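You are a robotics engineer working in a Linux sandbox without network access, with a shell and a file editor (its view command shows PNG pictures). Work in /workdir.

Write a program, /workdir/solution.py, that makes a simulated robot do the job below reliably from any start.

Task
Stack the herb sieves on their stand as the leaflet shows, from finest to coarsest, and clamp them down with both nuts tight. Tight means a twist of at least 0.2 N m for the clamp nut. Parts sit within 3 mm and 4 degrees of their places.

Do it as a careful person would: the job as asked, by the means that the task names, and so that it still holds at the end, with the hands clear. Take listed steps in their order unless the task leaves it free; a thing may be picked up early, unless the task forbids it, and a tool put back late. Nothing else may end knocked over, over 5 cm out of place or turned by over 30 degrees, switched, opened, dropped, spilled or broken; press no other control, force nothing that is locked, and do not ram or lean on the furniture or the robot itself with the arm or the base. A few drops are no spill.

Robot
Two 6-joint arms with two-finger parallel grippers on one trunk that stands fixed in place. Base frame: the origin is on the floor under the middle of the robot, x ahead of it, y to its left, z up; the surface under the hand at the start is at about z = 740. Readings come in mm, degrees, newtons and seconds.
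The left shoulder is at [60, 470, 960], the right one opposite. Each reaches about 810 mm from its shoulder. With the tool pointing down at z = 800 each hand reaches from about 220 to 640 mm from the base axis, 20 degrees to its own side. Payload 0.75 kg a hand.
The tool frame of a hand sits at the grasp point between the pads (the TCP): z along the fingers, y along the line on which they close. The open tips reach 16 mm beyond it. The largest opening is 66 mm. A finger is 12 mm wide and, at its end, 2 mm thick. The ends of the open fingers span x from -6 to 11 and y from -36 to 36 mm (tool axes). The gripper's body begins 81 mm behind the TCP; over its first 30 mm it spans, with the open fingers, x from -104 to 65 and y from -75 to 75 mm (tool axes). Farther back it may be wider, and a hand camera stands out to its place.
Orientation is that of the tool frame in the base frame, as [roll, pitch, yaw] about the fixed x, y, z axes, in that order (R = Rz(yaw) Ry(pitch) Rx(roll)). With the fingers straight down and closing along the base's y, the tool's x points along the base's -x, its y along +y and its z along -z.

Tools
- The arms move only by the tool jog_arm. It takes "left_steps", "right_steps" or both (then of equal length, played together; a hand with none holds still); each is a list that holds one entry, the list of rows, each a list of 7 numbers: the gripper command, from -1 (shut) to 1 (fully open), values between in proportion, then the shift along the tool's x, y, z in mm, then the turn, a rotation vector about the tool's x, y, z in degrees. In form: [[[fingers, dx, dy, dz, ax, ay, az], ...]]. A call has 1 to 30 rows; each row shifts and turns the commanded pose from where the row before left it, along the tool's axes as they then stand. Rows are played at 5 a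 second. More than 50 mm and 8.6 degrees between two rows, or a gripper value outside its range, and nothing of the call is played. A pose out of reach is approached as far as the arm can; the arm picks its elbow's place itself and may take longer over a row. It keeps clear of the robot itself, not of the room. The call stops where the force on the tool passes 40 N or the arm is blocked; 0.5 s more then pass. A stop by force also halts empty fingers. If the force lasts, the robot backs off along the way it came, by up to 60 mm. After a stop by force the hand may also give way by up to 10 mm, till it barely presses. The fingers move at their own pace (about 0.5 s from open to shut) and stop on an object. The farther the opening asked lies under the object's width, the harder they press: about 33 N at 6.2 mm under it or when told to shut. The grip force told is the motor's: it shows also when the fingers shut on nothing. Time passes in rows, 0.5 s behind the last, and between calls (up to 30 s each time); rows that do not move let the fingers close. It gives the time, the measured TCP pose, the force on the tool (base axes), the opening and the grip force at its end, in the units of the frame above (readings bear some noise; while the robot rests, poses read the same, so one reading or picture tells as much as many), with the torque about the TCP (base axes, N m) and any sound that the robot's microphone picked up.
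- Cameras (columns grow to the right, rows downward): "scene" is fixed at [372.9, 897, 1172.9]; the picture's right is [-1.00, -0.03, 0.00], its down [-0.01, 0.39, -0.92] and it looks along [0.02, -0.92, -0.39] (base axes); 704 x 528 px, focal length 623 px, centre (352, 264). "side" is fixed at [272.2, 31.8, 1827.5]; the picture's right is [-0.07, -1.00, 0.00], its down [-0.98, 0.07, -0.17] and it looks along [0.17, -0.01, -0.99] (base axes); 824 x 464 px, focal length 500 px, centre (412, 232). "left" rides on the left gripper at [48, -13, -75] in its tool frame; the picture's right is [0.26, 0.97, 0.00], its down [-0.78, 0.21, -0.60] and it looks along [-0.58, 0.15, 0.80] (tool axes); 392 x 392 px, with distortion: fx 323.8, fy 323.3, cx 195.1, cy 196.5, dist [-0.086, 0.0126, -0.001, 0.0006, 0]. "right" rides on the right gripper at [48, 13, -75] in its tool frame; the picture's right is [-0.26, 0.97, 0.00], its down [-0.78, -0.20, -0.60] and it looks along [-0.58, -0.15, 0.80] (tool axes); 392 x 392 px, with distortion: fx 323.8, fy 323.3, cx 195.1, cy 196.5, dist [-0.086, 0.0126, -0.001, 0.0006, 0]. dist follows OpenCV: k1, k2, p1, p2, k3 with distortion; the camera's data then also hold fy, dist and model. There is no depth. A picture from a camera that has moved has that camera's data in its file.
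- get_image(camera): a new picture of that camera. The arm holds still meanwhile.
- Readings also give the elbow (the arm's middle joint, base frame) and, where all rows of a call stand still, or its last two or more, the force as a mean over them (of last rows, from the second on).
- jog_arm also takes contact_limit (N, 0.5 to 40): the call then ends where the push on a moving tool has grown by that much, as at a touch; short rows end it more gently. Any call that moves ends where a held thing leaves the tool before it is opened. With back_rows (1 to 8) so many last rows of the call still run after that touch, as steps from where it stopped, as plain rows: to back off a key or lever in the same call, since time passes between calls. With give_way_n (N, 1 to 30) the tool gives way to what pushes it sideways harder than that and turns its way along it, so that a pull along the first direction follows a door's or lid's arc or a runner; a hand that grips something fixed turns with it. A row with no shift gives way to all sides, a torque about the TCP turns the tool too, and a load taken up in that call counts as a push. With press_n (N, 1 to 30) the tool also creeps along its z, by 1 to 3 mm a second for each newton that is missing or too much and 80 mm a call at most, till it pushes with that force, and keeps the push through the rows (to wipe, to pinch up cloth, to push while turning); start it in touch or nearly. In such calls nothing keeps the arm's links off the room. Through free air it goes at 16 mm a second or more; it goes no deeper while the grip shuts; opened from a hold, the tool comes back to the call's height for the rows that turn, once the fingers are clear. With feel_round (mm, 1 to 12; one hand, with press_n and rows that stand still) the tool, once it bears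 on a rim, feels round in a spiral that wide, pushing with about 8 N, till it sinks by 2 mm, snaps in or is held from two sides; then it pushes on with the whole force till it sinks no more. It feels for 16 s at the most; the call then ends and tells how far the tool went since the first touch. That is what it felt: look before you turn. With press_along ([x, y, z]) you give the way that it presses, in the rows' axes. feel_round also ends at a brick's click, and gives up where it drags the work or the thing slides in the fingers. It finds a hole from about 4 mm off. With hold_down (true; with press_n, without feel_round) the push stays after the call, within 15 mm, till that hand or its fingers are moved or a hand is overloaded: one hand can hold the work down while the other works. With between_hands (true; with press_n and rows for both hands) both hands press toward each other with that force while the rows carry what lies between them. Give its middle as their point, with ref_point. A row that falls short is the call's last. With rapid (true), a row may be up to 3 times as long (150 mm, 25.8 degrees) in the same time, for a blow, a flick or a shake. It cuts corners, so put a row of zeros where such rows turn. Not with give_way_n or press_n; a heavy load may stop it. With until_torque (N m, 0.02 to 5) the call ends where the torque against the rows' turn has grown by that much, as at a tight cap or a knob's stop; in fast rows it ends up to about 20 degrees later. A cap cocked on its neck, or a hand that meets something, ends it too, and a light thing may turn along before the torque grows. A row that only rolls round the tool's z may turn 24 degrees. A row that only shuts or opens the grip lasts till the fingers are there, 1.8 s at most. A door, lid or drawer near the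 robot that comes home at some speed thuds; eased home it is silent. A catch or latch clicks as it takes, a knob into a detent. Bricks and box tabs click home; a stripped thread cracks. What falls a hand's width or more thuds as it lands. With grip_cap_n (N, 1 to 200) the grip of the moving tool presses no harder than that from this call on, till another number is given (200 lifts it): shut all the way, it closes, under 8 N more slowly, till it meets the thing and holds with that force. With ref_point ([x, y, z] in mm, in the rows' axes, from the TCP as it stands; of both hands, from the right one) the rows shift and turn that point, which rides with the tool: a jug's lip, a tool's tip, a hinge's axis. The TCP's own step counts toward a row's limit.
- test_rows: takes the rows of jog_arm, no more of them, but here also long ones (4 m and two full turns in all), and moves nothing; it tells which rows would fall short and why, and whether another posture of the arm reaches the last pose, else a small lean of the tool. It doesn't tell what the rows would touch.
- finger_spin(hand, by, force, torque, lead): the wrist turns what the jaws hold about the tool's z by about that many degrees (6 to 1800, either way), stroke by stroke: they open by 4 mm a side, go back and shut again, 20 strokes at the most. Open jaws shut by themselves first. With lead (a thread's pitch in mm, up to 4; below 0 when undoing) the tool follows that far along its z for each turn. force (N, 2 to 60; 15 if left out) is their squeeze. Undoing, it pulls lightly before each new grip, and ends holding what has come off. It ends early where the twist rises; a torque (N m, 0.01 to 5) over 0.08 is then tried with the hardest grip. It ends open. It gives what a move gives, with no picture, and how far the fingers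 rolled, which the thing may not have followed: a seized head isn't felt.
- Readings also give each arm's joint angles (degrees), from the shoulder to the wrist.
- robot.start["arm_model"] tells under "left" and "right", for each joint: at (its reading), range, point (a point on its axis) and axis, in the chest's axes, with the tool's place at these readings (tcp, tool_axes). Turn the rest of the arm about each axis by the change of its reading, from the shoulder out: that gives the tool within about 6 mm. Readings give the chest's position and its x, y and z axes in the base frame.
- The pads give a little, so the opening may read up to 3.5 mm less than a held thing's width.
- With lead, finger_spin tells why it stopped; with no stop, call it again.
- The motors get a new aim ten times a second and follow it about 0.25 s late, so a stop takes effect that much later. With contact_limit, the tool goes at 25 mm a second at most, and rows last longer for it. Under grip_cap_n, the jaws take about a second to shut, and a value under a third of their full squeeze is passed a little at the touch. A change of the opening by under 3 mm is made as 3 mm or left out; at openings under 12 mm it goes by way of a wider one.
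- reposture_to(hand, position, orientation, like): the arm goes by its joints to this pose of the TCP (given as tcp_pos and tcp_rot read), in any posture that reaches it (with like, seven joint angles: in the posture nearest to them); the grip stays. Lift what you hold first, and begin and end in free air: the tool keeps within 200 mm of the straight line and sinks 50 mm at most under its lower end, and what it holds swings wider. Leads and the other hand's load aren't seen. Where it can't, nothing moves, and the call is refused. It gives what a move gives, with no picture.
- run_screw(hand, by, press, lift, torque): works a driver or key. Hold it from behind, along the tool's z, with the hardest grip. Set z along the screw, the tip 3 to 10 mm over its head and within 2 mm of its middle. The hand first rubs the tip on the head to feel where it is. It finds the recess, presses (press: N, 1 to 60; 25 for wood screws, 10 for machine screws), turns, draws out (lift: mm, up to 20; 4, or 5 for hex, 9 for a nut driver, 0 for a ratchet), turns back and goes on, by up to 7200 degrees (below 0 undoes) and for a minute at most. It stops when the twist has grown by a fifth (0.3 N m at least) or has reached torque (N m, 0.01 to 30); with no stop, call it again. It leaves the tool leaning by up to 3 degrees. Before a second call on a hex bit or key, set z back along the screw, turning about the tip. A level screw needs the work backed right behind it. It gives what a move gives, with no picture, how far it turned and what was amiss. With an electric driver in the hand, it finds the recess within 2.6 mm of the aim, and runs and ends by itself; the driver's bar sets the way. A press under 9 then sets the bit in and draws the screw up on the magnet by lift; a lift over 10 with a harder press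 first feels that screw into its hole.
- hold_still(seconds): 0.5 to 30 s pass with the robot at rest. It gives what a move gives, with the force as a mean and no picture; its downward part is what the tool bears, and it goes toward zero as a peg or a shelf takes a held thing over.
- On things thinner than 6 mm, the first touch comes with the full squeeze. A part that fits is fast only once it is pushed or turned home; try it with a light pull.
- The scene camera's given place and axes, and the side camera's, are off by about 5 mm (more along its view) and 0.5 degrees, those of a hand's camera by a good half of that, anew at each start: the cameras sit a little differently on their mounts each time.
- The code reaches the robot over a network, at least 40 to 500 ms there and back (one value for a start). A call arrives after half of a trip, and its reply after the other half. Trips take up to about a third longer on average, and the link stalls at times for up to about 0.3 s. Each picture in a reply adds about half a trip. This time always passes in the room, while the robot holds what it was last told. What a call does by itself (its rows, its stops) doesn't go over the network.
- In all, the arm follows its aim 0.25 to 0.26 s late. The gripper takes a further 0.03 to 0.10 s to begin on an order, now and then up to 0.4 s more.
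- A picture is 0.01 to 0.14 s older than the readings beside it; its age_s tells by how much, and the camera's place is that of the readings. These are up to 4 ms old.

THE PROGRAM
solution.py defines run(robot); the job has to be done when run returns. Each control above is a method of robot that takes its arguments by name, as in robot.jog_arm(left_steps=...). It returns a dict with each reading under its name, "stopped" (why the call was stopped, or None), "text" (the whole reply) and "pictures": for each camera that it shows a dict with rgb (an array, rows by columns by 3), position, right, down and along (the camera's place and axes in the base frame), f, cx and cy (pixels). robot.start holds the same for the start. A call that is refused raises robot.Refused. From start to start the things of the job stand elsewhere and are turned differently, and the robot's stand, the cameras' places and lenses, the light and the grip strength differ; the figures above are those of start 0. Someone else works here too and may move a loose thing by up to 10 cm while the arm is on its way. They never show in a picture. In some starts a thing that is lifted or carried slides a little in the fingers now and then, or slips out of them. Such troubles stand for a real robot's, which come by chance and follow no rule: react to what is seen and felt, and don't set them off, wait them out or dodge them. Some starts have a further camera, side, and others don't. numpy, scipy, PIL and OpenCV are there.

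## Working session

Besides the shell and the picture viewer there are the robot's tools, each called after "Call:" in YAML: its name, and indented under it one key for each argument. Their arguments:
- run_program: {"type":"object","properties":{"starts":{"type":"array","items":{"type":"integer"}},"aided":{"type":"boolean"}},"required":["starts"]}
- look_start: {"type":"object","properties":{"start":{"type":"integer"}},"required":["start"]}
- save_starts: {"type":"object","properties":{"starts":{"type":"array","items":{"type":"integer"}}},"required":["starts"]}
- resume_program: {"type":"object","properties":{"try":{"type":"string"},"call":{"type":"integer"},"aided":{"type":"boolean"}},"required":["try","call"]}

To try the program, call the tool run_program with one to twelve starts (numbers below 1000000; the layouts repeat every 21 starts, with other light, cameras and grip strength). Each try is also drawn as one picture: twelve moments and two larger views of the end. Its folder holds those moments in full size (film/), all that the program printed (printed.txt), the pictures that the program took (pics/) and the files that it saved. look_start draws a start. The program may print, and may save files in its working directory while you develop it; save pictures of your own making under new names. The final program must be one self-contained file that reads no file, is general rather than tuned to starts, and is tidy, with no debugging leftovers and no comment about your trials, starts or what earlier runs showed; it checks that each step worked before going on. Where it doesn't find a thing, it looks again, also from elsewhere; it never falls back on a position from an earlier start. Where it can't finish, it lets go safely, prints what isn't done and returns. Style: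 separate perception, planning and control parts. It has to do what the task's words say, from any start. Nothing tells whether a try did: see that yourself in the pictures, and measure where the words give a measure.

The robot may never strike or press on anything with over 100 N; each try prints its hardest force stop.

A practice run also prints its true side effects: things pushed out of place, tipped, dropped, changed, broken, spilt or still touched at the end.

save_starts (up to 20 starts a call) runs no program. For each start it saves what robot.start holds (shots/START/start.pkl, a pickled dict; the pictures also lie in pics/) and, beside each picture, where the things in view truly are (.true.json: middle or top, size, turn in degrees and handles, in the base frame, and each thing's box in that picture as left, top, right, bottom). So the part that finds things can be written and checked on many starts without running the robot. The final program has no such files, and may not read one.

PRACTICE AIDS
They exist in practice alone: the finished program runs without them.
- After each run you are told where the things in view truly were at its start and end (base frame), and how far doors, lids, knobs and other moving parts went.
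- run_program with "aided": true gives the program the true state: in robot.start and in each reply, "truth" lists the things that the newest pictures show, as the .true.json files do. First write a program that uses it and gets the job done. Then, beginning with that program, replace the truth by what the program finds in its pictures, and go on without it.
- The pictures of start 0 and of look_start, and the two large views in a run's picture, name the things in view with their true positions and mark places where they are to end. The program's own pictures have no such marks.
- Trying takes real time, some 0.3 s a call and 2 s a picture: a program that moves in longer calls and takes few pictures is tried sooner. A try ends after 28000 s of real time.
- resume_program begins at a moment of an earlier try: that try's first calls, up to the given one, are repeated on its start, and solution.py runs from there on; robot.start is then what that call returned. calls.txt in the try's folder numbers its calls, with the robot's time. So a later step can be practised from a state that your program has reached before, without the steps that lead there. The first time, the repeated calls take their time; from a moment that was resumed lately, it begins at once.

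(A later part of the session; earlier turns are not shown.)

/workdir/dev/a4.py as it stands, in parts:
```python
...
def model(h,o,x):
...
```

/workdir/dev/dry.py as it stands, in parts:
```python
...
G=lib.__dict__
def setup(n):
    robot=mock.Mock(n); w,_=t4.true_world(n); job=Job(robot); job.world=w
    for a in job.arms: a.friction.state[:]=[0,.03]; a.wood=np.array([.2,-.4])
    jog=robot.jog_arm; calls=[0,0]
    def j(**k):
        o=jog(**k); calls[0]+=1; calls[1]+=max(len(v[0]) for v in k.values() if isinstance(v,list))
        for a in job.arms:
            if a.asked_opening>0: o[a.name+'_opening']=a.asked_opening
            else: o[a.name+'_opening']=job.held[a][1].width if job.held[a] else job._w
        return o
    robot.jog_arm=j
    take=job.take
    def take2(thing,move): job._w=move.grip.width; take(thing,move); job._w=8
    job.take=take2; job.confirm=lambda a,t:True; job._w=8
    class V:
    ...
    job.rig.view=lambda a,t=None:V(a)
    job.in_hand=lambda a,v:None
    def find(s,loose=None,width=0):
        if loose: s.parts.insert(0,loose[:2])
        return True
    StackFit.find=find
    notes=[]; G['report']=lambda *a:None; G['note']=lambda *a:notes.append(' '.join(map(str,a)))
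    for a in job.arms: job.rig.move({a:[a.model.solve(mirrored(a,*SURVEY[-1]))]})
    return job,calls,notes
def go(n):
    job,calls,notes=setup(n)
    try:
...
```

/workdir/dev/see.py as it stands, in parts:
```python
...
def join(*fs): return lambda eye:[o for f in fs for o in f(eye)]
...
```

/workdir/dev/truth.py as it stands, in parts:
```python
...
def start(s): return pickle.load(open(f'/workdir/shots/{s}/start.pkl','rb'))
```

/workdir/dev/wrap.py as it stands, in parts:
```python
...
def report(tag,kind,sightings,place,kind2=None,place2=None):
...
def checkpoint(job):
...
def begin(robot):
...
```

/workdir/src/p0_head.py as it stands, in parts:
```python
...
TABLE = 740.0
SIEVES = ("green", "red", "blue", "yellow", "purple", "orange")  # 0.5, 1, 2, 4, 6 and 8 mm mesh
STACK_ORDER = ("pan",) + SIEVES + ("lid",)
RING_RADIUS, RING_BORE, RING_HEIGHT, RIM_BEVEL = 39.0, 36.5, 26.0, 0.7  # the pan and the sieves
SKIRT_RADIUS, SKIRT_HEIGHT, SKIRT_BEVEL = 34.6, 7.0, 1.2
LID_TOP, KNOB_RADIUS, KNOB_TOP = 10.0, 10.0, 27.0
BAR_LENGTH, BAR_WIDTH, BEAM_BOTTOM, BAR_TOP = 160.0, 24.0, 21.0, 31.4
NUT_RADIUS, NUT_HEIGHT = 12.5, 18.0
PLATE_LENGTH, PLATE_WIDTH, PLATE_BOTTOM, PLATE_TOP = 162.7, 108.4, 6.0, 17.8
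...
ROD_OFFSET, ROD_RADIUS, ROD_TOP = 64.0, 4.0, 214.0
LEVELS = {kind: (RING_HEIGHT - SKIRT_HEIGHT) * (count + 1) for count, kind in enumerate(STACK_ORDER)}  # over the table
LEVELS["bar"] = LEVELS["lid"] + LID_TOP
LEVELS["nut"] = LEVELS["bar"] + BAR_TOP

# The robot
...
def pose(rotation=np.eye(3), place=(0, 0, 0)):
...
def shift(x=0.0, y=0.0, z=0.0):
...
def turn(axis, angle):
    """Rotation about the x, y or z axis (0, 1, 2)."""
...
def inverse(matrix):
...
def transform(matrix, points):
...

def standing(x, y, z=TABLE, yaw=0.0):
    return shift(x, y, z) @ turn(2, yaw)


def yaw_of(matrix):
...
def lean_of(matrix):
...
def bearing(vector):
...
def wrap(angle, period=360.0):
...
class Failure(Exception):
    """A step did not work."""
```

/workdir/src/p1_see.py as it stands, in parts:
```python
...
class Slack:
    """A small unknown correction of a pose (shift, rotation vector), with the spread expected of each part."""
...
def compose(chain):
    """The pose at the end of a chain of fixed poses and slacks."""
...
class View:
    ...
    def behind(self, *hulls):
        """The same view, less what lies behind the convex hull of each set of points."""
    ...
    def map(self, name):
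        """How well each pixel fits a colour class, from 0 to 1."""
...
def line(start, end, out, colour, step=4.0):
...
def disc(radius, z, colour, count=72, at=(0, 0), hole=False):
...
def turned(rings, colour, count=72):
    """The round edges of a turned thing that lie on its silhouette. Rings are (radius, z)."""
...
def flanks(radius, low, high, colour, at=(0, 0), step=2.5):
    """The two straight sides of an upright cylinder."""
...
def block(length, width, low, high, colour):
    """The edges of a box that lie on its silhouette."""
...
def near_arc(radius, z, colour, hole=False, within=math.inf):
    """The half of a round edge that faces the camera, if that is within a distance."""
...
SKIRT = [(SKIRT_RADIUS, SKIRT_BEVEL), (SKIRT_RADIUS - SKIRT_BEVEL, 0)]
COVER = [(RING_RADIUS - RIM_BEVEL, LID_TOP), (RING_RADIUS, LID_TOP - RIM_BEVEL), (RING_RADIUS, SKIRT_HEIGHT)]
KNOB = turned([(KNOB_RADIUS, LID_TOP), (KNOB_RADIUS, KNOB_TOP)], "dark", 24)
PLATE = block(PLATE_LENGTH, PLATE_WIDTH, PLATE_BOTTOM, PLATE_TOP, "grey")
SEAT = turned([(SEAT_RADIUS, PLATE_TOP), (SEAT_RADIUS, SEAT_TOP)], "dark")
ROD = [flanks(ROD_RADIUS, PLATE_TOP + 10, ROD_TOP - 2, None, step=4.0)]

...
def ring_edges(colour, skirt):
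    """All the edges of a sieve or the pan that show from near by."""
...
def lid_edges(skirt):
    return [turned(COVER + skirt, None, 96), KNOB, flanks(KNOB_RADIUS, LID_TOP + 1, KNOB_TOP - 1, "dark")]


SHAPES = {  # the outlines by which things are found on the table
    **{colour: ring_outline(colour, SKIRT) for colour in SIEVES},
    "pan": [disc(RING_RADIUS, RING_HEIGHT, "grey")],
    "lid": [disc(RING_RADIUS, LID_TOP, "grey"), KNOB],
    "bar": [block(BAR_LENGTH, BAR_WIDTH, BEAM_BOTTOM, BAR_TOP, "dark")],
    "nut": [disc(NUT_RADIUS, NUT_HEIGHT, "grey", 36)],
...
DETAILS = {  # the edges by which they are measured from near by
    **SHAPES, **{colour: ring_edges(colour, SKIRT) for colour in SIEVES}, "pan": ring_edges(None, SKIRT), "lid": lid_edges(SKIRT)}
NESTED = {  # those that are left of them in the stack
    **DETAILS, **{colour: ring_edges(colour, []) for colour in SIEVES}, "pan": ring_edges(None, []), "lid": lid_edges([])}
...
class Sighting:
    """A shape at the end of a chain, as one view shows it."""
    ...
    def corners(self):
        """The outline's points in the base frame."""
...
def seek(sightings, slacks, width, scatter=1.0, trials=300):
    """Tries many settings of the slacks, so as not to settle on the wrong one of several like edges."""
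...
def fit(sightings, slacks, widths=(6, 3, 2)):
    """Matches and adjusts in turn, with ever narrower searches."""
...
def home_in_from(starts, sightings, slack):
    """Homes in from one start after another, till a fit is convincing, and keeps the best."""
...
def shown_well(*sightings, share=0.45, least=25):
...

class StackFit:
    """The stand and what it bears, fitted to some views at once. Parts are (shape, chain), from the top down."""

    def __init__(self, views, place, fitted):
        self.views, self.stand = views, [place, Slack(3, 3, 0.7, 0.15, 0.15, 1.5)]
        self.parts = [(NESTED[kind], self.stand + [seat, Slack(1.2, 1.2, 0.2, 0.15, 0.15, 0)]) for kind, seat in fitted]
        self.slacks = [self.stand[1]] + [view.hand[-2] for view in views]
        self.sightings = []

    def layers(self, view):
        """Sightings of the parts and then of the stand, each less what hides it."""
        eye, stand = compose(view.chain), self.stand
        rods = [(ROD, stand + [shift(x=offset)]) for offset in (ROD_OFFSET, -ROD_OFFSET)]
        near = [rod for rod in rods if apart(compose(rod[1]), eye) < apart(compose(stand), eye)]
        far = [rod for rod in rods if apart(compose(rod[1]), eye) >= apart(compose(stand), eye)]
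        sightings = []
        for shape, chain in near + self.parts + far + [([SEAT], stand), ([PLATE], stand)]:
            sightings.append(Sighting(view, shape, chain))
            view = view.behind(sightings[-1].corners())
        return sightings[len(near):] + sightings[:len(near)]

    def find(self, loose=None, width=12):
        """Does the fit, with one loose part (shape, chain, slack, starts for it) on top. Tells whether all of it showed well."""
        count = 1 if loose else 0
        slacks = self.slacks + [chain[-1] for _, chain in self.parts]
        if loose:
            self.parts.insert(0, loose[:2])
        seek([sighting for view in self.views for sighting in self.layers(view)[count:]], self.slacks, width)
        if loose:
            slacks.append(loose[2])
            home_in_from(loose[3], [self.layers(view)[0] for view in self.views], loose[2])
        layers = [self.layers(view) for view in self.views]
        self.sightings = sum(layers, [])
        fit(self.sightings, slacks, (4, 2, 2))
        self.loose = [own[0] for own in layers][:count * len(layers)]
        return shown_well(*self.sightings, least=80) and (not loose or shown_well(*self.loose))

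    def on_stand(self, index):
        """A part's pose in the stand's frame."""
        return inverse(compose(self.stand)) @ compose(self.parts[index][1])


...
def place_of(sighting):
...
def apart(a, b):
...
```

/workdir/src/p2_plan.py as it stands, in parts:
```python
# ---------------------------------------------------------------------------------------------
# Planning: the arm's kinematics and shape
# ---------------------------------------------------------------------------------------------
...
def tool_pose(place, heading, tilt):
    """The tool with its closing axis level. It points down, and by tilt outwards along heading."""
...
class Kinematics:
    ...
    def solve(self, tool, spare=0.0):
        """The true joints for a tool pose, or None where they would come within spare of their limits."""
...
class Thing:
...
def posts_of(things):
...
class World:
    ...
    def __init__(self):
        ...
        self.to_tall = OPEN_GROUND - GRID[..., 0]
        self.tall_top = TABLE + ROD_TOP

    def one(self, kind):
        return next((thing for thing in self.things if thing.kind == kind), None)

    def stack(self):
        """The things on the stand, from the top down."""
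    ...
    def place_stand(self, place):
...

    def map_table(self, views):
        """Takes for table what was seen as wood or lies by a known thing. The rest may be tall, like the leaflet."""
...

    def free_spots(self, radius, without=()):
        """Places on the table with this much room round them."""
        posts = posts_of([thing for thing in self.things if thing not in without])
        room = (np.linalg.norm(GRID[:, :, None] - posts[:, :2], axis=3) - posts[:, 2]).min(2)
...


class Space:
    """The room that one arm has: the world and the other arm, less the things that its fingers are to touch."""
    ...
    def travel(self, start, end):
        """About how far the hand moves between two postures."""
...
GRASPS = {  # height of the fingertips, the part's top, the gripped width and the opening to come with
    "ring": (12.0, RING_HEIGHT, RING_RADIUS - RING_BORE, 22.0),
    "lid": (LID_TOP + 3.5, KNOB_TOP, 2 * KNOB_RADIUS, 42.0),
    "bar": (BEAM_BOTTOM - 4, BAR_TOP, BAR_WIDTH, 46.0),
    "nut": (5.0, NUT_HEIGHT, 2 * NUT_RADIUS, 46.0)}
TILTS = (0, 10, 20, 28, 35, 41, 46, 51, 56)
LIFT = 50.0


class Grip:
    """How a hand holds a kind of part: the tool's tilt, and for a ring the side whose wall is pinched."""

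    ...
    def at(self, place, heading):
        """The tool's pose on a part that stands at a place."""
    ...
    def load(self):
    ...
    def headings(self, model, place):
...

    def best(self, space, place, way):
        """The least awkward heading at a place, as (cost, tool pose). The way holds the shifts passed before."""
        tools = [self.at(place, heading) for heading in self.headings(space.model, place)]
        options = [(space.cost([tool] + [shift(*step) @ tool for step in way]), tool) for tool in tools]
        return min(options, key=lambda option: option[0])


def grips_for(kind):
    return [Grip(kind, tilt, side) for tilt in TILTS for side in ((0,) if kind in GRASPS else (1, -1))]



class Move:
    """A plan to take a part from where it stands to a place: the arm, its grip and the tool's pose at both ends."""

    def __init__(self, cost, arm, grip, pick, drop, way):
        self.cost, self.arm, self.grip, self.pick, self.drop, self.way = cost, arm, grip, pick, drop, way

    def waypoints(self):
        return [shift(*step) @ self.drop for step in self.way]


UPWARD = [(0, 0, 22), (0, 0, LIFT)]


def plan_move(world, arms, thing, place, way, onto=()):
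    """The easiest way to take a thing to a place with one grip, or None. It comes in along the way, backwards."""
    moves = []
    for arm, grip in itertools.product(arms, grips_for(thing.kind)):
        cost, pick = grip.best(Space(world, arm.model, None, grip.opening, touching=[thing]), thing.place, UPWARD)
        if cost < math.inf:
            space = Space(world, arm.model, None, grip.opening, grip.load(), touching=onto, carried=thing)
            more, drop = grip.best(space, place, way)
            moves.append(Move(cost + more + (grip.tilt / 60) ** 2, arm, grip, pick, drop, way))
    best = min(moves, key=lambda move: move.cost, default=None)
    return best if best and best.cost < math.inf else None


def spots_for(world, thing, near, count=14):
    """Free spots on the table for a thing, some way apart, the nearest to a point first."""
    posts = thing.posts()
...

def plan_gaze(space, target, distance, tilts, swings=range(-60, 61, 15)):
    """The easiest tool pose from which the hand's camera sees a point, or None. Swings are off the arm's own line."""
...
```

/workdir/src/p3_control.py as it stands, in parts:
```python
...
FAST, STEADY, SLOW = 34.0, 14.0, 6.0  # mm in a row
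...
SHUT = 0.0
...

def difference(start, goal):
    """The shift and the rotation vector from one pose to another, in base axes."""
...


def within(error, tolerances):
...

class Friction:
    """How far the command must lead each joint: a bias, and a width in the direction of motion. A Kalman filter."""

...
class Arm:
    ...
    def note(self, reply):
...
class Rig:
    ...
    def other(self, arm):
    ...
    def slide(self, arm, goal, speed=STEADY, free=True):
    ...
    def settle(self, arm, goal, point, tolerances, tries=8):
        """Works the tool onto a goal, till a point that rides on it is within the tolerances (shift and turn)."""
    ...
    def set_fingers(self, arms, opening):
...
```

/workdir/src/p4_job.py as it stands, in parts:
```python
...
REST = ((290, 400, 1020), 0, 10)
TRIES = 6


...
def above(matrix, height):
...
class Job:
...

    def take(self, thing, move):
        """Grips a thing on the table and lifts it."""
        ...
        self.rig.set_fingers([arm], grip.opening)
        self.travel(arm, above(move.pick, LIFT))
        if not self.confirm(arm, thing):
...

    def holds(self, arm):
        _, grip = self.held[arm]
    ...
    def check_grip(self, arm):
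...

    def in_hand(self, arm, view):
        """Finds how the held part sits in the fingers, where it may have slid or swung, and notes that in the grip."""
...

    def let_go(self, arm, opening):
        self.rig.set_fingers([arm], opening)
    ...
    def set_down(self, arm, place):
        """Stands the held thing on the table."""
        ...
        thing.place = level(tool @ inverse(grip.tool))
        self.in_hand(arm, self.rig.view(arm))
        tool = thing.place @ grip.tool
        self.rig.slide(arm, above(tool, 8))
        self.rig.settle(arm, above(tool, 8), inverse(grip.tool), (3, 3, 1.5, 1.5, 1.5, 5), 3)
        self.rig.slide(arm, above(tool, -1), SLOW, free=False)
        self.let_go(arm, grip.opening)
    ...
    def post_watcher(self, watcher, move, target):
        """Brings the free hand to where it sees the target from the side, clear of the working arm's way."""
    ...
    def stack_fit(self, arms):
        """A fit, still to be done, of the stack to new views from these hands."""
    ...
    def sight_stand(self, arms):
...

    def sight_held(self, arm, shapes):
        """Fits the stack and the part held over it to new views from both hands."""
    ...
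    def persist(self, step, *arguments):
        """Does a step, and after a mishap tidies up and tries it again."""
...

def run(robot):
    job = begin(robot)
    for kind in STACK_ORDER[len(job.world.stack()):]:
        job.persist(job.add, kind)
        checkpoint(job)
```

```bash
cd /workdir && python3 - <<'E'
p='src/p0_head.py'; s=open(p).read()
s=s.replace("LID_TOP, KNOB_RADIUS, KNOB_TOP = 10.0, 10.0, 27.0","LID_EDGE, LID_TOP, KNOB_RADIUS, KNOB_TOP = 9.4, 10.0, 10.3, 27.0")
s=s.replace("NUT_RADIUS, NUT_HEIGHT = 12.5, 18.0","NUT_RADIUS, NUT_HEIGHT, HOLE_RADIUS = 12.5, 18.0, 4.8")
s=s.replace('''LEVELS["nut"] = LEVELS["bar"] + BAR_TOP
''','''LEVELS["nut"] = 200.0  # where it meets the thread
''')
open(p,'w').write(s)

p='src/p1_see.py'; s=open(p).read()
s=s.replace("COVER = [(RING_RADIUS - RIM_BEVEL, LID_TOP), (RING_RADIUS, LID_TOP - RIM_BEVEL), (RING_RADIUS, SKIRT_HEIGHT)]","COVER = [(RING_RADIUS, LID_EDGE), (RING_RADIUS, SKIRT_HEIGHT)]")
s=s.replace('KNOB = turned([(KNOB_RADIUS, LID_TOP), (KNOB_RADIUS, KNOB_TOP)], "dark", 24)','KNOB = turned([(KNOB_RADIUS - 1.2, LID_TOP + 0.8), (KNOB_RADIUS, KNOB_TOP - 2.5), (KNOB_RADIUS - 2.5, KNOB_TOP)], "dark", 24)')
s=s.replace('''[turned(COVER + skirt, None, 96), KNOB, flanks(KNOB_RADIUS, LID_TOP + 1, KNOB_TOP - 1, "dark")]''','''[turned(COVER + skirt, None, 96), near_arc(*COVER[0], None, within=140), KNOB]''')
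s=s.replace('''"lid": [disc(RING_RADIUS, LID_TOP, "grey"), KNOB]''','''"lid": [disc(RING_RADIUS, LID_EDGE, "grey"), KNOB]''')
s=s.replace('''ROD = [flanks(ROD_RADIUS, PLATE_TOP + 10, ROD_TOP - 2, None, step=4.0)]''','''SHAFT = [flanks(ROD_RADIUS, PLATE_TOP + 10, LEVELS["bar"] + BEAM_BOTTOM, None, step=4.0)]
THREAD = [flanks(ROD_RADIUS, LEVELS["bar"] + BAR_TOP, ROD_TOP - 2, None, step=2.0)]''')
s=s.replace('''    **SHAPES, **{colour: ring_edges(colour, SKIRT) for colour in SIEVES}, "pan": ring_edges(None, SKIRT), "lid": lid_edges(SKIRT)}''','''    **SHAPES, **{colour: ring_edges(colour, SKIRT) for colour in SIEVES}, "pan": ring_edges(None, SKIRT), "lid": lid_edges(SKIRT),
    "bar": [block(BAR_LENGTH, BAR_WIDTH, BEAM_BOTTOM, BAR_TOP, None)]
           + [disc(HOLE_RADIUS, BAR_TOP, None, 16, (x, 0), hole=True) for x in (ROD_OFFSET, -ROD_OFFSET)],
    "nut": [turned([(NUT_RADIUS, 0), (NUT_RADIUS, NUT_HEIGHT)], None, 36), flanks(NUT_RADIUS, 1, NUT_HEIGHT - 1, None),
            disc(HOLE_RADIUS, NUT_HEIGHT, None, 16, hole=True)]}''')
a=s.index('class StackFit'); b=s.index('# ----',a)
s=s[:a]+'''class StackFit:
    """The stand and the parts in their seats on it, and maybe one loose part, fitted to some views at once."""

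    def __init__(self, views, place, seats):
        self.views, self.stand = views, [place, Slack(3, 3, 0.7, 0.15, 0.15, 1.5)]
        self.slacks = [self.stand[1]] + [view.hand[-2] for view in views]
        self.parts = [(kind, NESTED[kind], self.stand + [seat, Slack(*PLAY.get(kind, PLAY["ring"]))]) for kind, seat in seats]
        self.sightings, self.loose = [], []

    def layers(self, view):
        """Sightings of the parts and then of the stand, each less what hides it."""
        eye, stand = compose(view.chain), self.stand
        layers = [(compose(chain)[2, 3] + (kind in CLAMP) * (1000 + BAR_TOP), shape, chain) for kind, shape, chain in self.parts]
        for rod in (stand + [shift(x=offset)] for offset in (ROD_OFFSET, -ROD_OFFSET)):
            in_front = apart(compose(rod), eye) < apart(compose(stand), eye)
            layers += [(1000 + TABLE + ROD_TOP, THREAD, rod), (1000 + TABLE if in_front else 2, SHAFT, rod)]
        layers += [(1, [SEAT], stand), (0, [PLATE], stand)]
        sightings = {}
        for index, (_, shape, chain) in sorted(enumerate(layers), key=lambda layer: -layer[1][0]):
            sightings[index] = Sighting(view, shape, chain)
            view = view.behind(sightings[index].corners())
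        return [sightings[index] for index in range(len(layers))]

    def find(self, loose=None, slack=None, starts=()):
        """Does the fit and tells whether everything showed well. The loose part (kind, shape, chain) becomes the first."""
        slacks = self.slacks + [chain[-1] for _, _, chain in self.parts]
        if loose:
            self.parts.insert(0, loose)
            slacks.append(slack)
        seek([sighting for view in self.views for sighting in self.layers(view)[bool(loose):]], self.slacks, 12)
        if loose:
            home_in_from(starts, [self.layers(view)[0] for view in self.views], slack)
        layers = [self.layers(view) for view in self.views]
        self.sightings, self.loose = sum(layers, []), [own[0] for own in layers if loose]
        fit(self.sightings, slacks, (4, 2, 2))
        return shown_well(*self.sightings, least=80) and (not loose or shown_well(*self.loose))

    def place(self, index=0):
        return compose(self.parts[index][2])

    def on_stand(self, index=0):
        """A part's pose in the stand's frame."""
        return inverse(compose(self.stand)) @ self.place(index)


'''+s[b:]
s=s.replace('''class StackFit:''','''PLAY = {"ring": (1.2, 1.2, 0.2, 0.15, 0.15, 0), "bar": (0.7, 0.7, 0.7, 1, 1, 0.7), "nut": (0.3, 0.3, 0.5, 0.5, 0.5, 0)}  # in the seats


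class StackFit:''')
open(p,'w').write(s)
p='src/p0_head.py'; s=open(p).read()
s=s.replace('''STACK_ORDER = ("pan",) + SIEVES + ("lid",)
''','''STACK_ORDER, CLAMP = ("pan",) + SIEVES + ("lid",), ("bar", "nut")
''')
open(p,'w').write(s)

p='src/p2_plan.py'; s=open(p).read()
s=s.replace('''        self.tall_top = TABLE + ROD_TOP

''','''        self.tall_top = TABLE + ROD_TOP
        self.keep_clear = []  # where the stand is to pass

''')
s=s.replace('''    def map_table(self''','''    def with_stand_at(self, place):
        """The world as it will be once the stand is at another place."""
        later = copy.copy(self)
        later.things = [copy.copy(thing) if thing.kind == "stand" or thing.seat is not None else thing for thing in self.things]
        later.place_stand(place)
        return later

    def map_table(self''')
s=s.replace("posts = posts_of([thing for thing in self.things if thing not in without])","posts = posts_of([thing for thing in self.things + self.keep_clear if thing not in without])")
a=s.index('    def best(self, space, place, way):')
s=s[:a]+'''    def best(self, space, place, way):
        """The least awkward heading at a place, as (cost, tool pose). The way holds the steps off that pose."""
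        tools = [self.at(place, heading) for heading in self.headings(space.model, place)]
        options = [(space.cost([tool] + [off(tool, step) for step in way]), tool) for tool in tools]
        return min(options, key=lambda option: option[0])

    def way_down(self):
        """The way to a part on the table. It begins where the hand's camera sees all of the part."""
        return UPWARD + [(0, 0, LIFT, 0.9 * self.tilt)]


def grips_for(kind):
    return [Grip(kind, tilt, side) for tilt in TILTS for side in ((0,) if kind in GRASPS else (1, -1))]


def off(tool, step):
    """A tool pose after a step: a shift in base axes, and a way back against its heading."""
    x, y, z, back = step
    return shift(x - back * tool[1, 1], y + back * tool[0, 1], z) @ tool


def way_in(kind, stand):
    """The steps off its seat that a part passes. The round parts come in between the rods, the others over them."""
    if kind in CLAMP:
        return [(0, 0, ENTRIES[kind] + up, 0) for up in (13, 32)]
    x, y, _ = stand[:3, 1] * -np.sign(stand[0, 1])
    return [(0, 0, 22, 0), (55 * x, 55 * y, 25, 0), (110 * x, 110 * y, 30, 0)]


class Move:
    """A plan to take a part from where it stands to a place: the arm, its grip and the tool's pose at both ends."""

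    def __init__(self, cost, arm, grip, pick, drop, way):
        self.cost, self.arm, self.grip, self.pick, self.drop, self.way = cost, arm, grip, pick, drop, way

    def waypoints(self):
        return [off(self.drop, step) for step in self.way]


def plan_move(world, arms, thing, place, way, onto=()):
    """The easiest way to take a thing to a place with one grip. Its cost is infinite if there is none."""
    moves = [Move(math.inf, *[None] * 5)]
    for arm, grip in itertools.product(arms, grips_for(thing.kind)):
        cost, pick = grip.best(Space(world, arm.model, None, grip.opening, touching=[thing]), thing.place, grip.way_down())
        if cost < math.inf:
            space = Space(world, arm.model, None, grip.opening, grip.load(), touching=onto, carried=thing)
            more, drop = grip.best(space, place, way)
            moves.append(Move(cost + more + (grip.tilt / 60) ** 2, arm, grip, pick, drop, way))
    return min(moves, key=lambda move: move.cost)


def plan_mounting(world, arms, thing, seat):
    stand = world.one("stand")
    return plan_move(world, arms, thing, stand.place @ seat, way_in(thing.kind, stand.place), world.stack() + [stand])


def spots_for(world, thing, near, count=14):
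    """Free spots on the table for a thing, some way apart, the nearest to a point first."""
    posts = thing.posts()
    spots = world.free_spots(np.hypot(*(posts[:, :2] - thing.place[:2, 3]).T).max() + posts[0, 2] + 16, [thing])
    chosen = []
    for spot in spots[np.argsort(np.linalg.norm(spots - near, axis=1))]:
        if len(chosen) < count and all(math.dist(spot, other) > 45 for other in chosen):
            chosen.append(spot)
    return chosen


def plan_spot(space, thing, grip, tool):
    """The nearest place where a held thing can be stood on the table."""
    for spot in spots_for(space.world, thing, tool[:2, 3] - [100, 0], 30):
        place = standing(*spot, yaw=yaw_of(tool @ inverse(grip.tool)))
        if grip.best(space, place, UPWARD)[0] < AWKWARD:
            return place
    raise Failure(f"there is no room to set the {thing.kind} down")


def plan_relay(world, later, arms, thing, seat, limit=math.inf):
    """A move to a free spot from which a thing will later be easy to mount; None if all cost more than the limit."""
    here, best, target = thing.place, None, later.one("stand").place @ seat
    for spot in spots_for(world, thing, [400.0, (target[1, 3] + (thing.kind in CLAMP) * here[1, 3]) / 2]):
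        for yaw in (90, 45, 135, 0) if thing.kind == "bar" else (0,):
            thing.place = between = standing(*spot, yaw=yaw)
            onward = plan_mounting(later, arms, thing, seat).cost
            thing.place = here
            move = plan_move(world, arms, thing, between, UPWARD) if onward < limit else None
            if move and move.cost + onward < limit:
                best, limit = move, move.cost + onward
                if limit < AWKWARD:
                    return best
    return best


# ---------------------------------------------------------------------------------------------
# Planning: hands on the rods
# ---------------------------------------------------------------------------------------------

STATION = (375.0, 0.0)  # here each hand reaches the top of its own rod from straight above
ROD_OPENING, ROD_WAY = 28.0, (0, 0, 0, 55)


def own_rod(arm, stand):
    """The foot of the rod on an arm's side, in the stand's frame."""
    return shift(x=ROD_OFFSET * arm.model.side * np.sign(stand[1, 0]))


def plan_rod_grip(world, arm, places):
    """The tool's pose in the stand's frame that best holds the arm's own rod at all these places of the stand."""
    stand = world.one("stand").place
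    grips = [own_rod(arm, stand) @ tool_pose((0, 0, height), -heading * arm.model.side - yaw_of(stand), tilt) @ shift(-2.5, 0, -6)
             for height, tilt in ((70, 60), (85, 62), (85, 70), (105, 70)) for heading in range(30, 111, 10)]
    costs = np.array([grip[2, 3] / 100 for grip in grips])
    for place in places:
        later = world.with_stand_at(place)
        space = Space(later, arm.model, None, ROD_OPENING, touching=[thing for thing in later.stack() if thing.kind in CLAMP])
        costs += [space.cost([place @ grip, off(place @ grip, ROD_WAY)]) for grip in grips]
    if costs.min() == math.inf:
        raise Failure(f"the {arm.name} hand cannot get at its rod")
    return grips[costs.argmin()]


def track(start, goal, count=8):
    """The places that the stand passes on its way over the table."""
    step = difference(start, goal)
    return [standing(*(start[:2, 3] + step[:2] * t), yaw=yaw_of(start) + step[5] * t) for t in np.linspace(0, 1, count)]


def in_the_way(world, thing):
    mine, posts = thing.posts(), posts_of(world.keep_clear)
    return (np.linalg.norm(mine[:, None, :2] - posts[:, :2], axis=2) - mine[:, None, 2] - posts[:, 2]).min() < 10


'''+s[s.index('def plan_gaze'):]
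s=s.replace('''LIFT = 50.0
''','''LIFT = 50.0
UPWARD = [(0, 0, 22, 0), (0, 0, LIFT, 0)]
ENTRIES = {"bar": ROD_TOP - LEVELS["bar"] - BEAM_BOTTOM, "nut": ROD_TOP - LEVELS["nut"]}  # how far they slide down the rods
AWKWARD = 4.5  # a move that costs more is worth a change of hands
''')
open(p,'w').write(s)

p='src/p3_control.py'; s=open(p).read()
a=s.index('def difference'); b=s.index('class Friction')
blk=s[a:b]; s=s[:a]+s[b:]; open(p,'w').write(s)
p='src/p0_head.py'; s=open(p).read()
s=s.replace('def standing(',blk+'def standing('); open(p,'w').write(s)

p='src/p4_job.py'; s=open(p).read()
s=s.replace("TRIES = 6\n",'''SLIPS = [(0, 0, slid, 0, swung, 0) for slid, swung in ((0, 0), (0, 12), (0, -12), (5, 0), (5, 12), (5, -12), (0, 24), (0, -24))]
ALIGNED = {  # how exactly a part must hover over its seat (shift and turn)
    "ring": (0.6, 0.6, 1.2, 1.0, 1.0, 6.0), "bar": (0.4, 0.4, 1.2, 0.8, 0.8, 0.3), "nut": (0.4, 0.4, 1.2, 1.2, 1.2, 10.0)}
TRIES = 6
''')
a=s.index('    def take(self'); b=s.index('    def holds(')
t=s[a:b].replace("self.travel(arm, above(move.pick, LIFT))","self.travel(arm, off(move.pick, grip.way_down()[-1]))")
s=s[:a]+t+s[b:]
a=s.index('    def in_hand('); b=s.index('    def let_go(')
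s=s[:a]+'''    def in_hand(self, arm):
        """The held part's pose in the tool's frame, as the hand's own camera sees it."""
        (thing, grip), view, slack = self.held[arm], self.rig.view(arm), Slack(*SLIDE)
        sighting = Sighting(view, DETAILS[thing.kind], view.hand + [slack, inverse(grip.tool)])
        home_in_from(SLIPS, [sighting], slack)
        report("hand", thing.kind, [sighting], place_of(sighting))
        return compose(sighting.chain[-2:]) if shown_well(sighting, share=0.6, least=15) else inverse(grip.tool)

'''+s[b:]
s=s.replace("ALIGNED = {","SLIDE = (2.5, 0.7, 2.5, 2, 6, 2)  # how a part may sit off its place in the fingers\nALIGNED = {")
s=s.replace('''        self.in_hand(arm, self.rig.view(arm))
        tool = thing.place @ grip.tool
        self.rig.slide(arm, above(tool, 8))
        self.rig.settle(arm, above(tool, 8), inverse(grip.tool), (3, 3, 1.5, 1.5, 1.5, 5), 3)
''','''        holding = self.in_hand(arm)
        tool = thing.place @ inverse(holding)
        self.rig.slide(arm, above(tool, 8))
        self.rig.settle(arm, above(tool, 8), holding, (3, 3, 1.5, 1.5, 1.5, 5), 3)
''')
a=s.index('    def sight_held(')
s=s[:a]+'''    def sight_held(self, arm, shapes=DETAILS):
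        """Fits the stack and the part held over it to new views from both hands."""
        thing, grip = self.held[arm]
        self.check_grip(arm)
        seen, slack = self.stack_fit([arm, self.rig.other(arm)]), Slack(*SLIDE)
        good = seen.find((thing.kind, shapes[thing.kind], seen.views[0].hand + [slack, inverse(grip.tool)]), slack, SLIPS)
        report("held", thing.kind, seen.sightings, seen.place(), "stand", compose(seen.stand))
        if not good:
            raise Failure(f"the {thing.kind} does not show over the stand")
        self.world.place_stand(compose(seen.stand))
        return seen

    def steer(self, arm, seen, goal, tolerances=None):
        """Brings the held part from where it was seen to a goal in the stand's frame. Without tolerances, it touches."""
        holding = inverse(arm.tool()) @ seen.place()
        tool = compose(seen.stand) @ goal @ inverse(holding)
        if tolerances is None:
            self.rig.slide(arm, tool, SLOW / 2, free=False)
            return
        if np.linalg.norm(difference(arm.tool(), tool)) > 4:
            self.rig.slide(arm, tool, SLOW)
        self.rig.settle(arm, tool, holding, tolerances)

    def hover(self, arm, goal, tolerances):
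        """Steers the held part till the cameras show it at a goal in the stand's frame."""
        seen = self.sight_held(arm)
        for _ in range(3):
            if within(difference(seen.on_stand(), goal), tolerances * 1.6):
                break
            self.steer(arm, seen, goal, tolerances)
            seen = self.sight_held(arm)
        return seen

    def insert(self, arm, seat):
        """Lowers the held part, which is just over the stack, into its seat."""
        kind = self.held[arm][0].kind
        entry, aligned = ENTRIES.get(kind, SKIRT_HEIGHT), np.array(ALIGNED.get(kind, ALIGNED["ring"]))
        for _ in range(4):
            seen = self.sight_held(arm)
            yaw = yaw_of(seen.on_stand())
            goal = seat @ turn(2, yaw - wrap(yaw, 180) * (kind == "bar"))
            if kind in STACK_ORDER[1:]:
                goal[:2, 3] = 0.4 * seen.on_stand(1)[:2, 3]
            self.steer(arm, seen, above(goal, entry + 9), aligned * 3)
            seen = self.hover(arm, above(goal, entry + 3), aligned)
            if kind == "bar": checkpoint(self)
            self.steer(arm, seen, above(goal, -0.5))
            reached = self.sight_held(arm, NESTED).on_stand()
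            note("  in", difference(goal, reached))
            if reached[2, 3] + RING_RADIUS * math.sin(math.radians(lean_of(reached))) < seat[2, 3] + SKIRT_HEIGHT - 2:
                return
            self.rig.slide(arm, above(arm.tool(), seat[2, 3] + entry + 12 - reached[2, 3]), SLOW)
        raise Failure(f"the {kind} does not go in")

    def check_seated(self, thing, seat, arms):
        """Looks whether a part that was let go sits in its seat, and notes that."""
        seen, slack = self.stack_fit(arms), Slack(2, 2, 2.5, 2.5, 2.5, thing.kind == "bar")
        good = seen.find((thing.kind, NESTED[thing.kind], seen.stand + [seat, slack]), slack, SLIPS[:1])
        report("seated", thing.kind, seen.sightings, seen.place(), "stand", compose(seen.stand))
        thing.lost = not good
        if not good:
            raise Failure(f"the {thing.kind} does not show on the stack")
        self.world.place_stand(compose(seen.stand))
        thing.place = seen.place()
        if not within(difference(seat, seen.on_stand()), np.array((2.8, 2.8, 1.8, 2.2, 2.2, 90))):
            raise Failure(f"the {thing.kind} does not sit right")
        thing.seat = seat

    def carry(self, thing, move):
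        """Takes a thing to another spot on the table."""
        note("carry", thing.kind, move.arm.name, move.grip.tilt, move.drop[:2, 3])
        self.take(thing, move)
        self.set_down(move.arm, move.drop @ inverse(move.grip.tool))

    def mount(self, thing, seat):
        """Puts one part into its seat on the stand, by way of the other hand if that is much easier."""
        move = plan_mounting(self.world, self.arms, thing, seat)
        relay = move.cost > AWKWARD and plan_relay(self.world, self.world, self.arms, thing, seat, move.cost - 1)
        if relay:
            self.carry(thing, relay)
            move = plan_mounting(self.world, self.arms, thing, seat)
        if move.cost == math.inf:
            raise Failure(f"no hand can bring the {thing.kind} to its place")
        note(thing.kind, move.arm.name, move.grip.tilt, move.grip.side)
        arm, watcher = move.arm, self.rig.other(move.arm)
        self.take(thing, move)
        self.post_watcher(watcher, move, transform(self.world.one("stand").place @ seat, (0, 0, 12)))
        self.sight_stand([watcher])
        waypoints = move.waypoints()[::-1]
        self.travel(arm, waypoints[0])
        self.check_grip(arm)
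        self.rig.move({arm: [arm.model.solve(tool) for tool in waypoints[1:]]}, STEADY)
        if thing.kind in CLAMP: checkpoint(self)
        self.insert(arm, seat)
        self.let_go(arm, move.grip.opening - 6)
        self.check_seated(thing, seat, [arm, watcher])
        self.rig.move({arm: [arm.model.solve(tool) for tool in waypoints[-2::-1]]}, STEADY)

    # -----------------------------------------------------------------------------------------
    # The job: moving the stand
    # -----------------------------------------------------------------------------------------

    def grip_rods(self, grips):
        """Shuts each of these hands on its own rod. Grips are tool poses in the stand's frame."""
        stand = self.world.one("stand")
        self.rig.set_fingers(list(grips), ROD_OPENING)
        for arm, grip in grips.items():
            self.travel(arm, off(stand.place @ grip, ROD_WAY))
        for arm, grip in grips.items():
            self.sight_stand([arm])
            self.rig.slide(arm, stand.place @ grip, SLOW)
            self.rig.settle(arm, stand.place @ grip, np.eye(4), (1.0, 1.0, 2, 1.5, 1.5, 1.5), 4)
        self.rig.set_fingers(list(grips), SHUT)
        note("rods", [arm.opening for arm in grips])
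        if not all(ROD_RADIUS < arm.opening < 3 * ROD_RADIUS for arm in grips):
            self.release_rods(grips)
            raise Failure("a hand missed its rod")

    def release_rods(self, arms):
        self.rig.set_fingers(list(arms), ROD_OPENING)
        self.rig.move({arm: arm.line(off(arm.tool(), ROD_WAY)) for arm in arms}, SLOW)

    def haul(self, place):
        """Draws the stand over the table with a hand on each rod."""
        stand = self.world.one("stand")
        self.grip_rods({arm: plan_rod_grip(self.world, arm, track(stand.place, place, 3)) for arm in self.arms})
        grips = {arm: inverse(stand.place) @ arm.tool() for arm in self.arms}
        try:
            self.rig.move({arm: arm.line(above(place @ grips[arm], 2)) for arm in self.arms}, SLOW, free=False)
        finally:
            left, right = (transform(arm.tool() @ inverse(grips[arm]) @ own_rod(arm, place), (0, 0, 85)) for arm in self.arms)
            along = bearing(left - right)
            self.world.place_stand(standing(*(left + right)[:2] / 2, yaw=yaw_of(place) + wrap(along - yaw_of(place), 180)))
            self.release_rods(self.arms)
        self.sight_stand(self.arms)
        if apart(stand.place, place) > 15:
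            raise Failure("the stand did not follow the hands")

    def clamp_parts(self):
        """The bar and the nuts, each with its seat. Each nut goes onto the rod on its own side."""
        stand = self.world.one("stand").place
        nuts = sorted((thing for thing in self.world.things if thing.kind == "nut"), key=lambda nut: -nut.place[1, 3])
        seats = [above(own_rod(arm, stand), LEVELS["nut"]) for arm in self.arms]
        return [(self.world.one("bar"), shift(z=LEVELS["bar"])), *zip(nuts, seats)]

    def bring_near(self):
        """Clears the way and draws the stand to where the hands reach over its rods."""
        stand = self.world.one("stand")
        station = standing(*STATION, yaw=90 * np.sign(stand.place[1, 0]))
        self.world.keep_clear = [Thing("stand", place) for place in track(stand.place, station)]
        for thing, seat in self.clamp_parts():
            if in_the_way(self.world, thing):
                move = plan_relay(self.world, self.world.with_stand_at(station), self.arms, thing, seat)
                if not move:
                    raise Failure(f"the {thing.kind} cannot be moved out of the way")
                self.carry(thing, move)
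        checkpoint(self)
        self.haul(station)

'''+s[s.index('    # -----------------------------------------------------------------------------------------\n    # The job: going on after'):]
a=s.index('def run(robot)')
s=s[:a]+'''def run(robot):
    job = begin(robot)
    job.world.keep_clear = getattr(job.world, "keep_clear", [])
    for kind in STACK_ORDER[len(job.world.stack()):]:
        job.persist(job.mount, job.world.one(kind), shift(z=LEVELS[kind]))
        checkpoint(job)
    if apart(job.world.one("stand").place, standing(*STATION)) > 20:
        job.persist(job.bring_near)
        checkpoint(job)
    for thing, seat in job.clamp_parts():
        if thing.seat is None:
            job.persist(job.mount, thing, seat)
            checkpoint(job)
'''
open(p,'w').write(s)
p='dev/dry.py'; s=open(p).read()
s=s.replace("job.in_hand=lambda a,v:None","job.in_hand=lambda a:inverse(job.held[a][1].tool)")
s=s.replace("def find(s,loose=None,width=0):","def find(s,loose=None,*a):").replace("s.parts.insert(0,loose[:2])","s.parts.insert(0,loose)")
s=s.replace("G['report']=lambda *a:None;","G['report']=G['checkpoint']=lambda *a:None; G['TRIES']=1;")
a=s.index('def go(n)')
s=s[:a]+'''def go(n,skip):
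    job,calls,notes=setup(n); G['begin']=lambda r:job
    if skip:
        for k in STACK_ORDER: job.world.one(k).seat=shift(z=LEVELS[k])
        job.world.place_stand(job.world.one('stand').place)
    try: run(None); print(n,'ok',calls,end=' ')
    except Failure as f:
        import traceback; print(n,'FAIL',f,[x.name for x in traceback.extract_tb(f.__traceback__)][3:],end=' ')
    print('; '.join(x for x in notes if not x.startswith((' ','rods')) and (skip or x.startswith('carry'))))
if __name__=='__main__':
    np.set_printoptions(precision=0)
    for n in map(int,sys.argv[2:]): go(n,sys.argv[1]=='end')
'''
open(p,'w').write(s)
E
cd dev; time (python3 dry.py end 0 1 2 3 4 5 6 7 8 9 10 > /tmp/o1 2>&1 & python3 dry.py end 11 12 13 14 15 16 17 18 19 20 > /tmp/o2 2>&1; wait); cat /tmp/o1 /tmp/o2
```

```text
0 ok [78, 580] carry bar left 0 [400. 190.]; bar left 20 0; nut left 0 0; nut right 0 0
1 ok [80, 605] carry bar right 0 [ 400. -200.]; bar right 20 0; nut left 0 0; nut right 0 0
2 ok [80, 611] carry bar right 41 [ 547. -130.]; bar right 20 0; nut left 0 0; nut left 35 0
3 ok [78, 613] carry bar right 35 [ 569. -160.]; bar right 20 0; nut left 0 0; nut right 0 0
4 ok [81, 600] carry bar right 0 [ 400. -190.]; bar right 20 0; nut left 0 0; nut right 0 0
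5 FAIL the left hand cannot get at its rod ['bring_near', 'haul', 'plan_rod_grip'] carry nut left 10 [462.  89.]
6 FAIL the left hand cannot get at its rod ['bring_near', 'haul', 'plan_rod_grip'] carry bar right 10 [ 340. -258.]
7 ok [79, 578] carry bar right 0 [ 400. -190.]; bar right 20 0; nut left 0 0; nut right 0 0
8 ok [92, 653] carry bar right 20 [ 330. -198.]; carry nut left 0 [400. 120.]; bar right 10 0; nut left 41 0; nut right 0 0
9 ok [82, 619] carry nut right 0 [ 480. -120.]; bar right 20 0; nut left 0 0; nut right 0 0
10 ok [92, 668] carry bar right 0 [ 370. -210.]; carry nut left 0 [400. 120.]; bar right 10 0; nut left 41 0; nut right 0 0
11 ok [80, 601] carry bar left 10 [380. 198.]; bar left 20 0; nut left 0 0; nut right 0 0
12 ok [64, 532] bar left 10 0; nut left 0 0; nut left 46 0
13 FAIL the bar cannot be moved out of the way ['bring_near'] 
14 ok [77, 587] carry bar left 20 [380. 188.]; bar left 20 0; nut left 0 0; nut right 0 0
15 ok [66, 509] bar left 10 0; nut left 28 0; nut right 0 0
16 ok [66, 517] bar left 41 0; nut left 0 0; nut right 0 0
17 FAIL the bar cannot be moved out of the way ['bring_near'] 
18 FAIL the left hand cannot get at its rod ['bring_near', 'haul', 'plan_rod_grip'] 
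19 ok [81, 596] carry bar right 0 [ 400. -190.]; bar right 20 0; nut left 0 0; nut right 0 0
20 ok [92, 649] carry bar right 41 [ 550. -173.]; carry nut left 0 [400. 130.]; bar right 20 0; nut left 20 0; nut right 0 0
real	0m55.588s
user	1m43.361s
sys	0m1.892s
```

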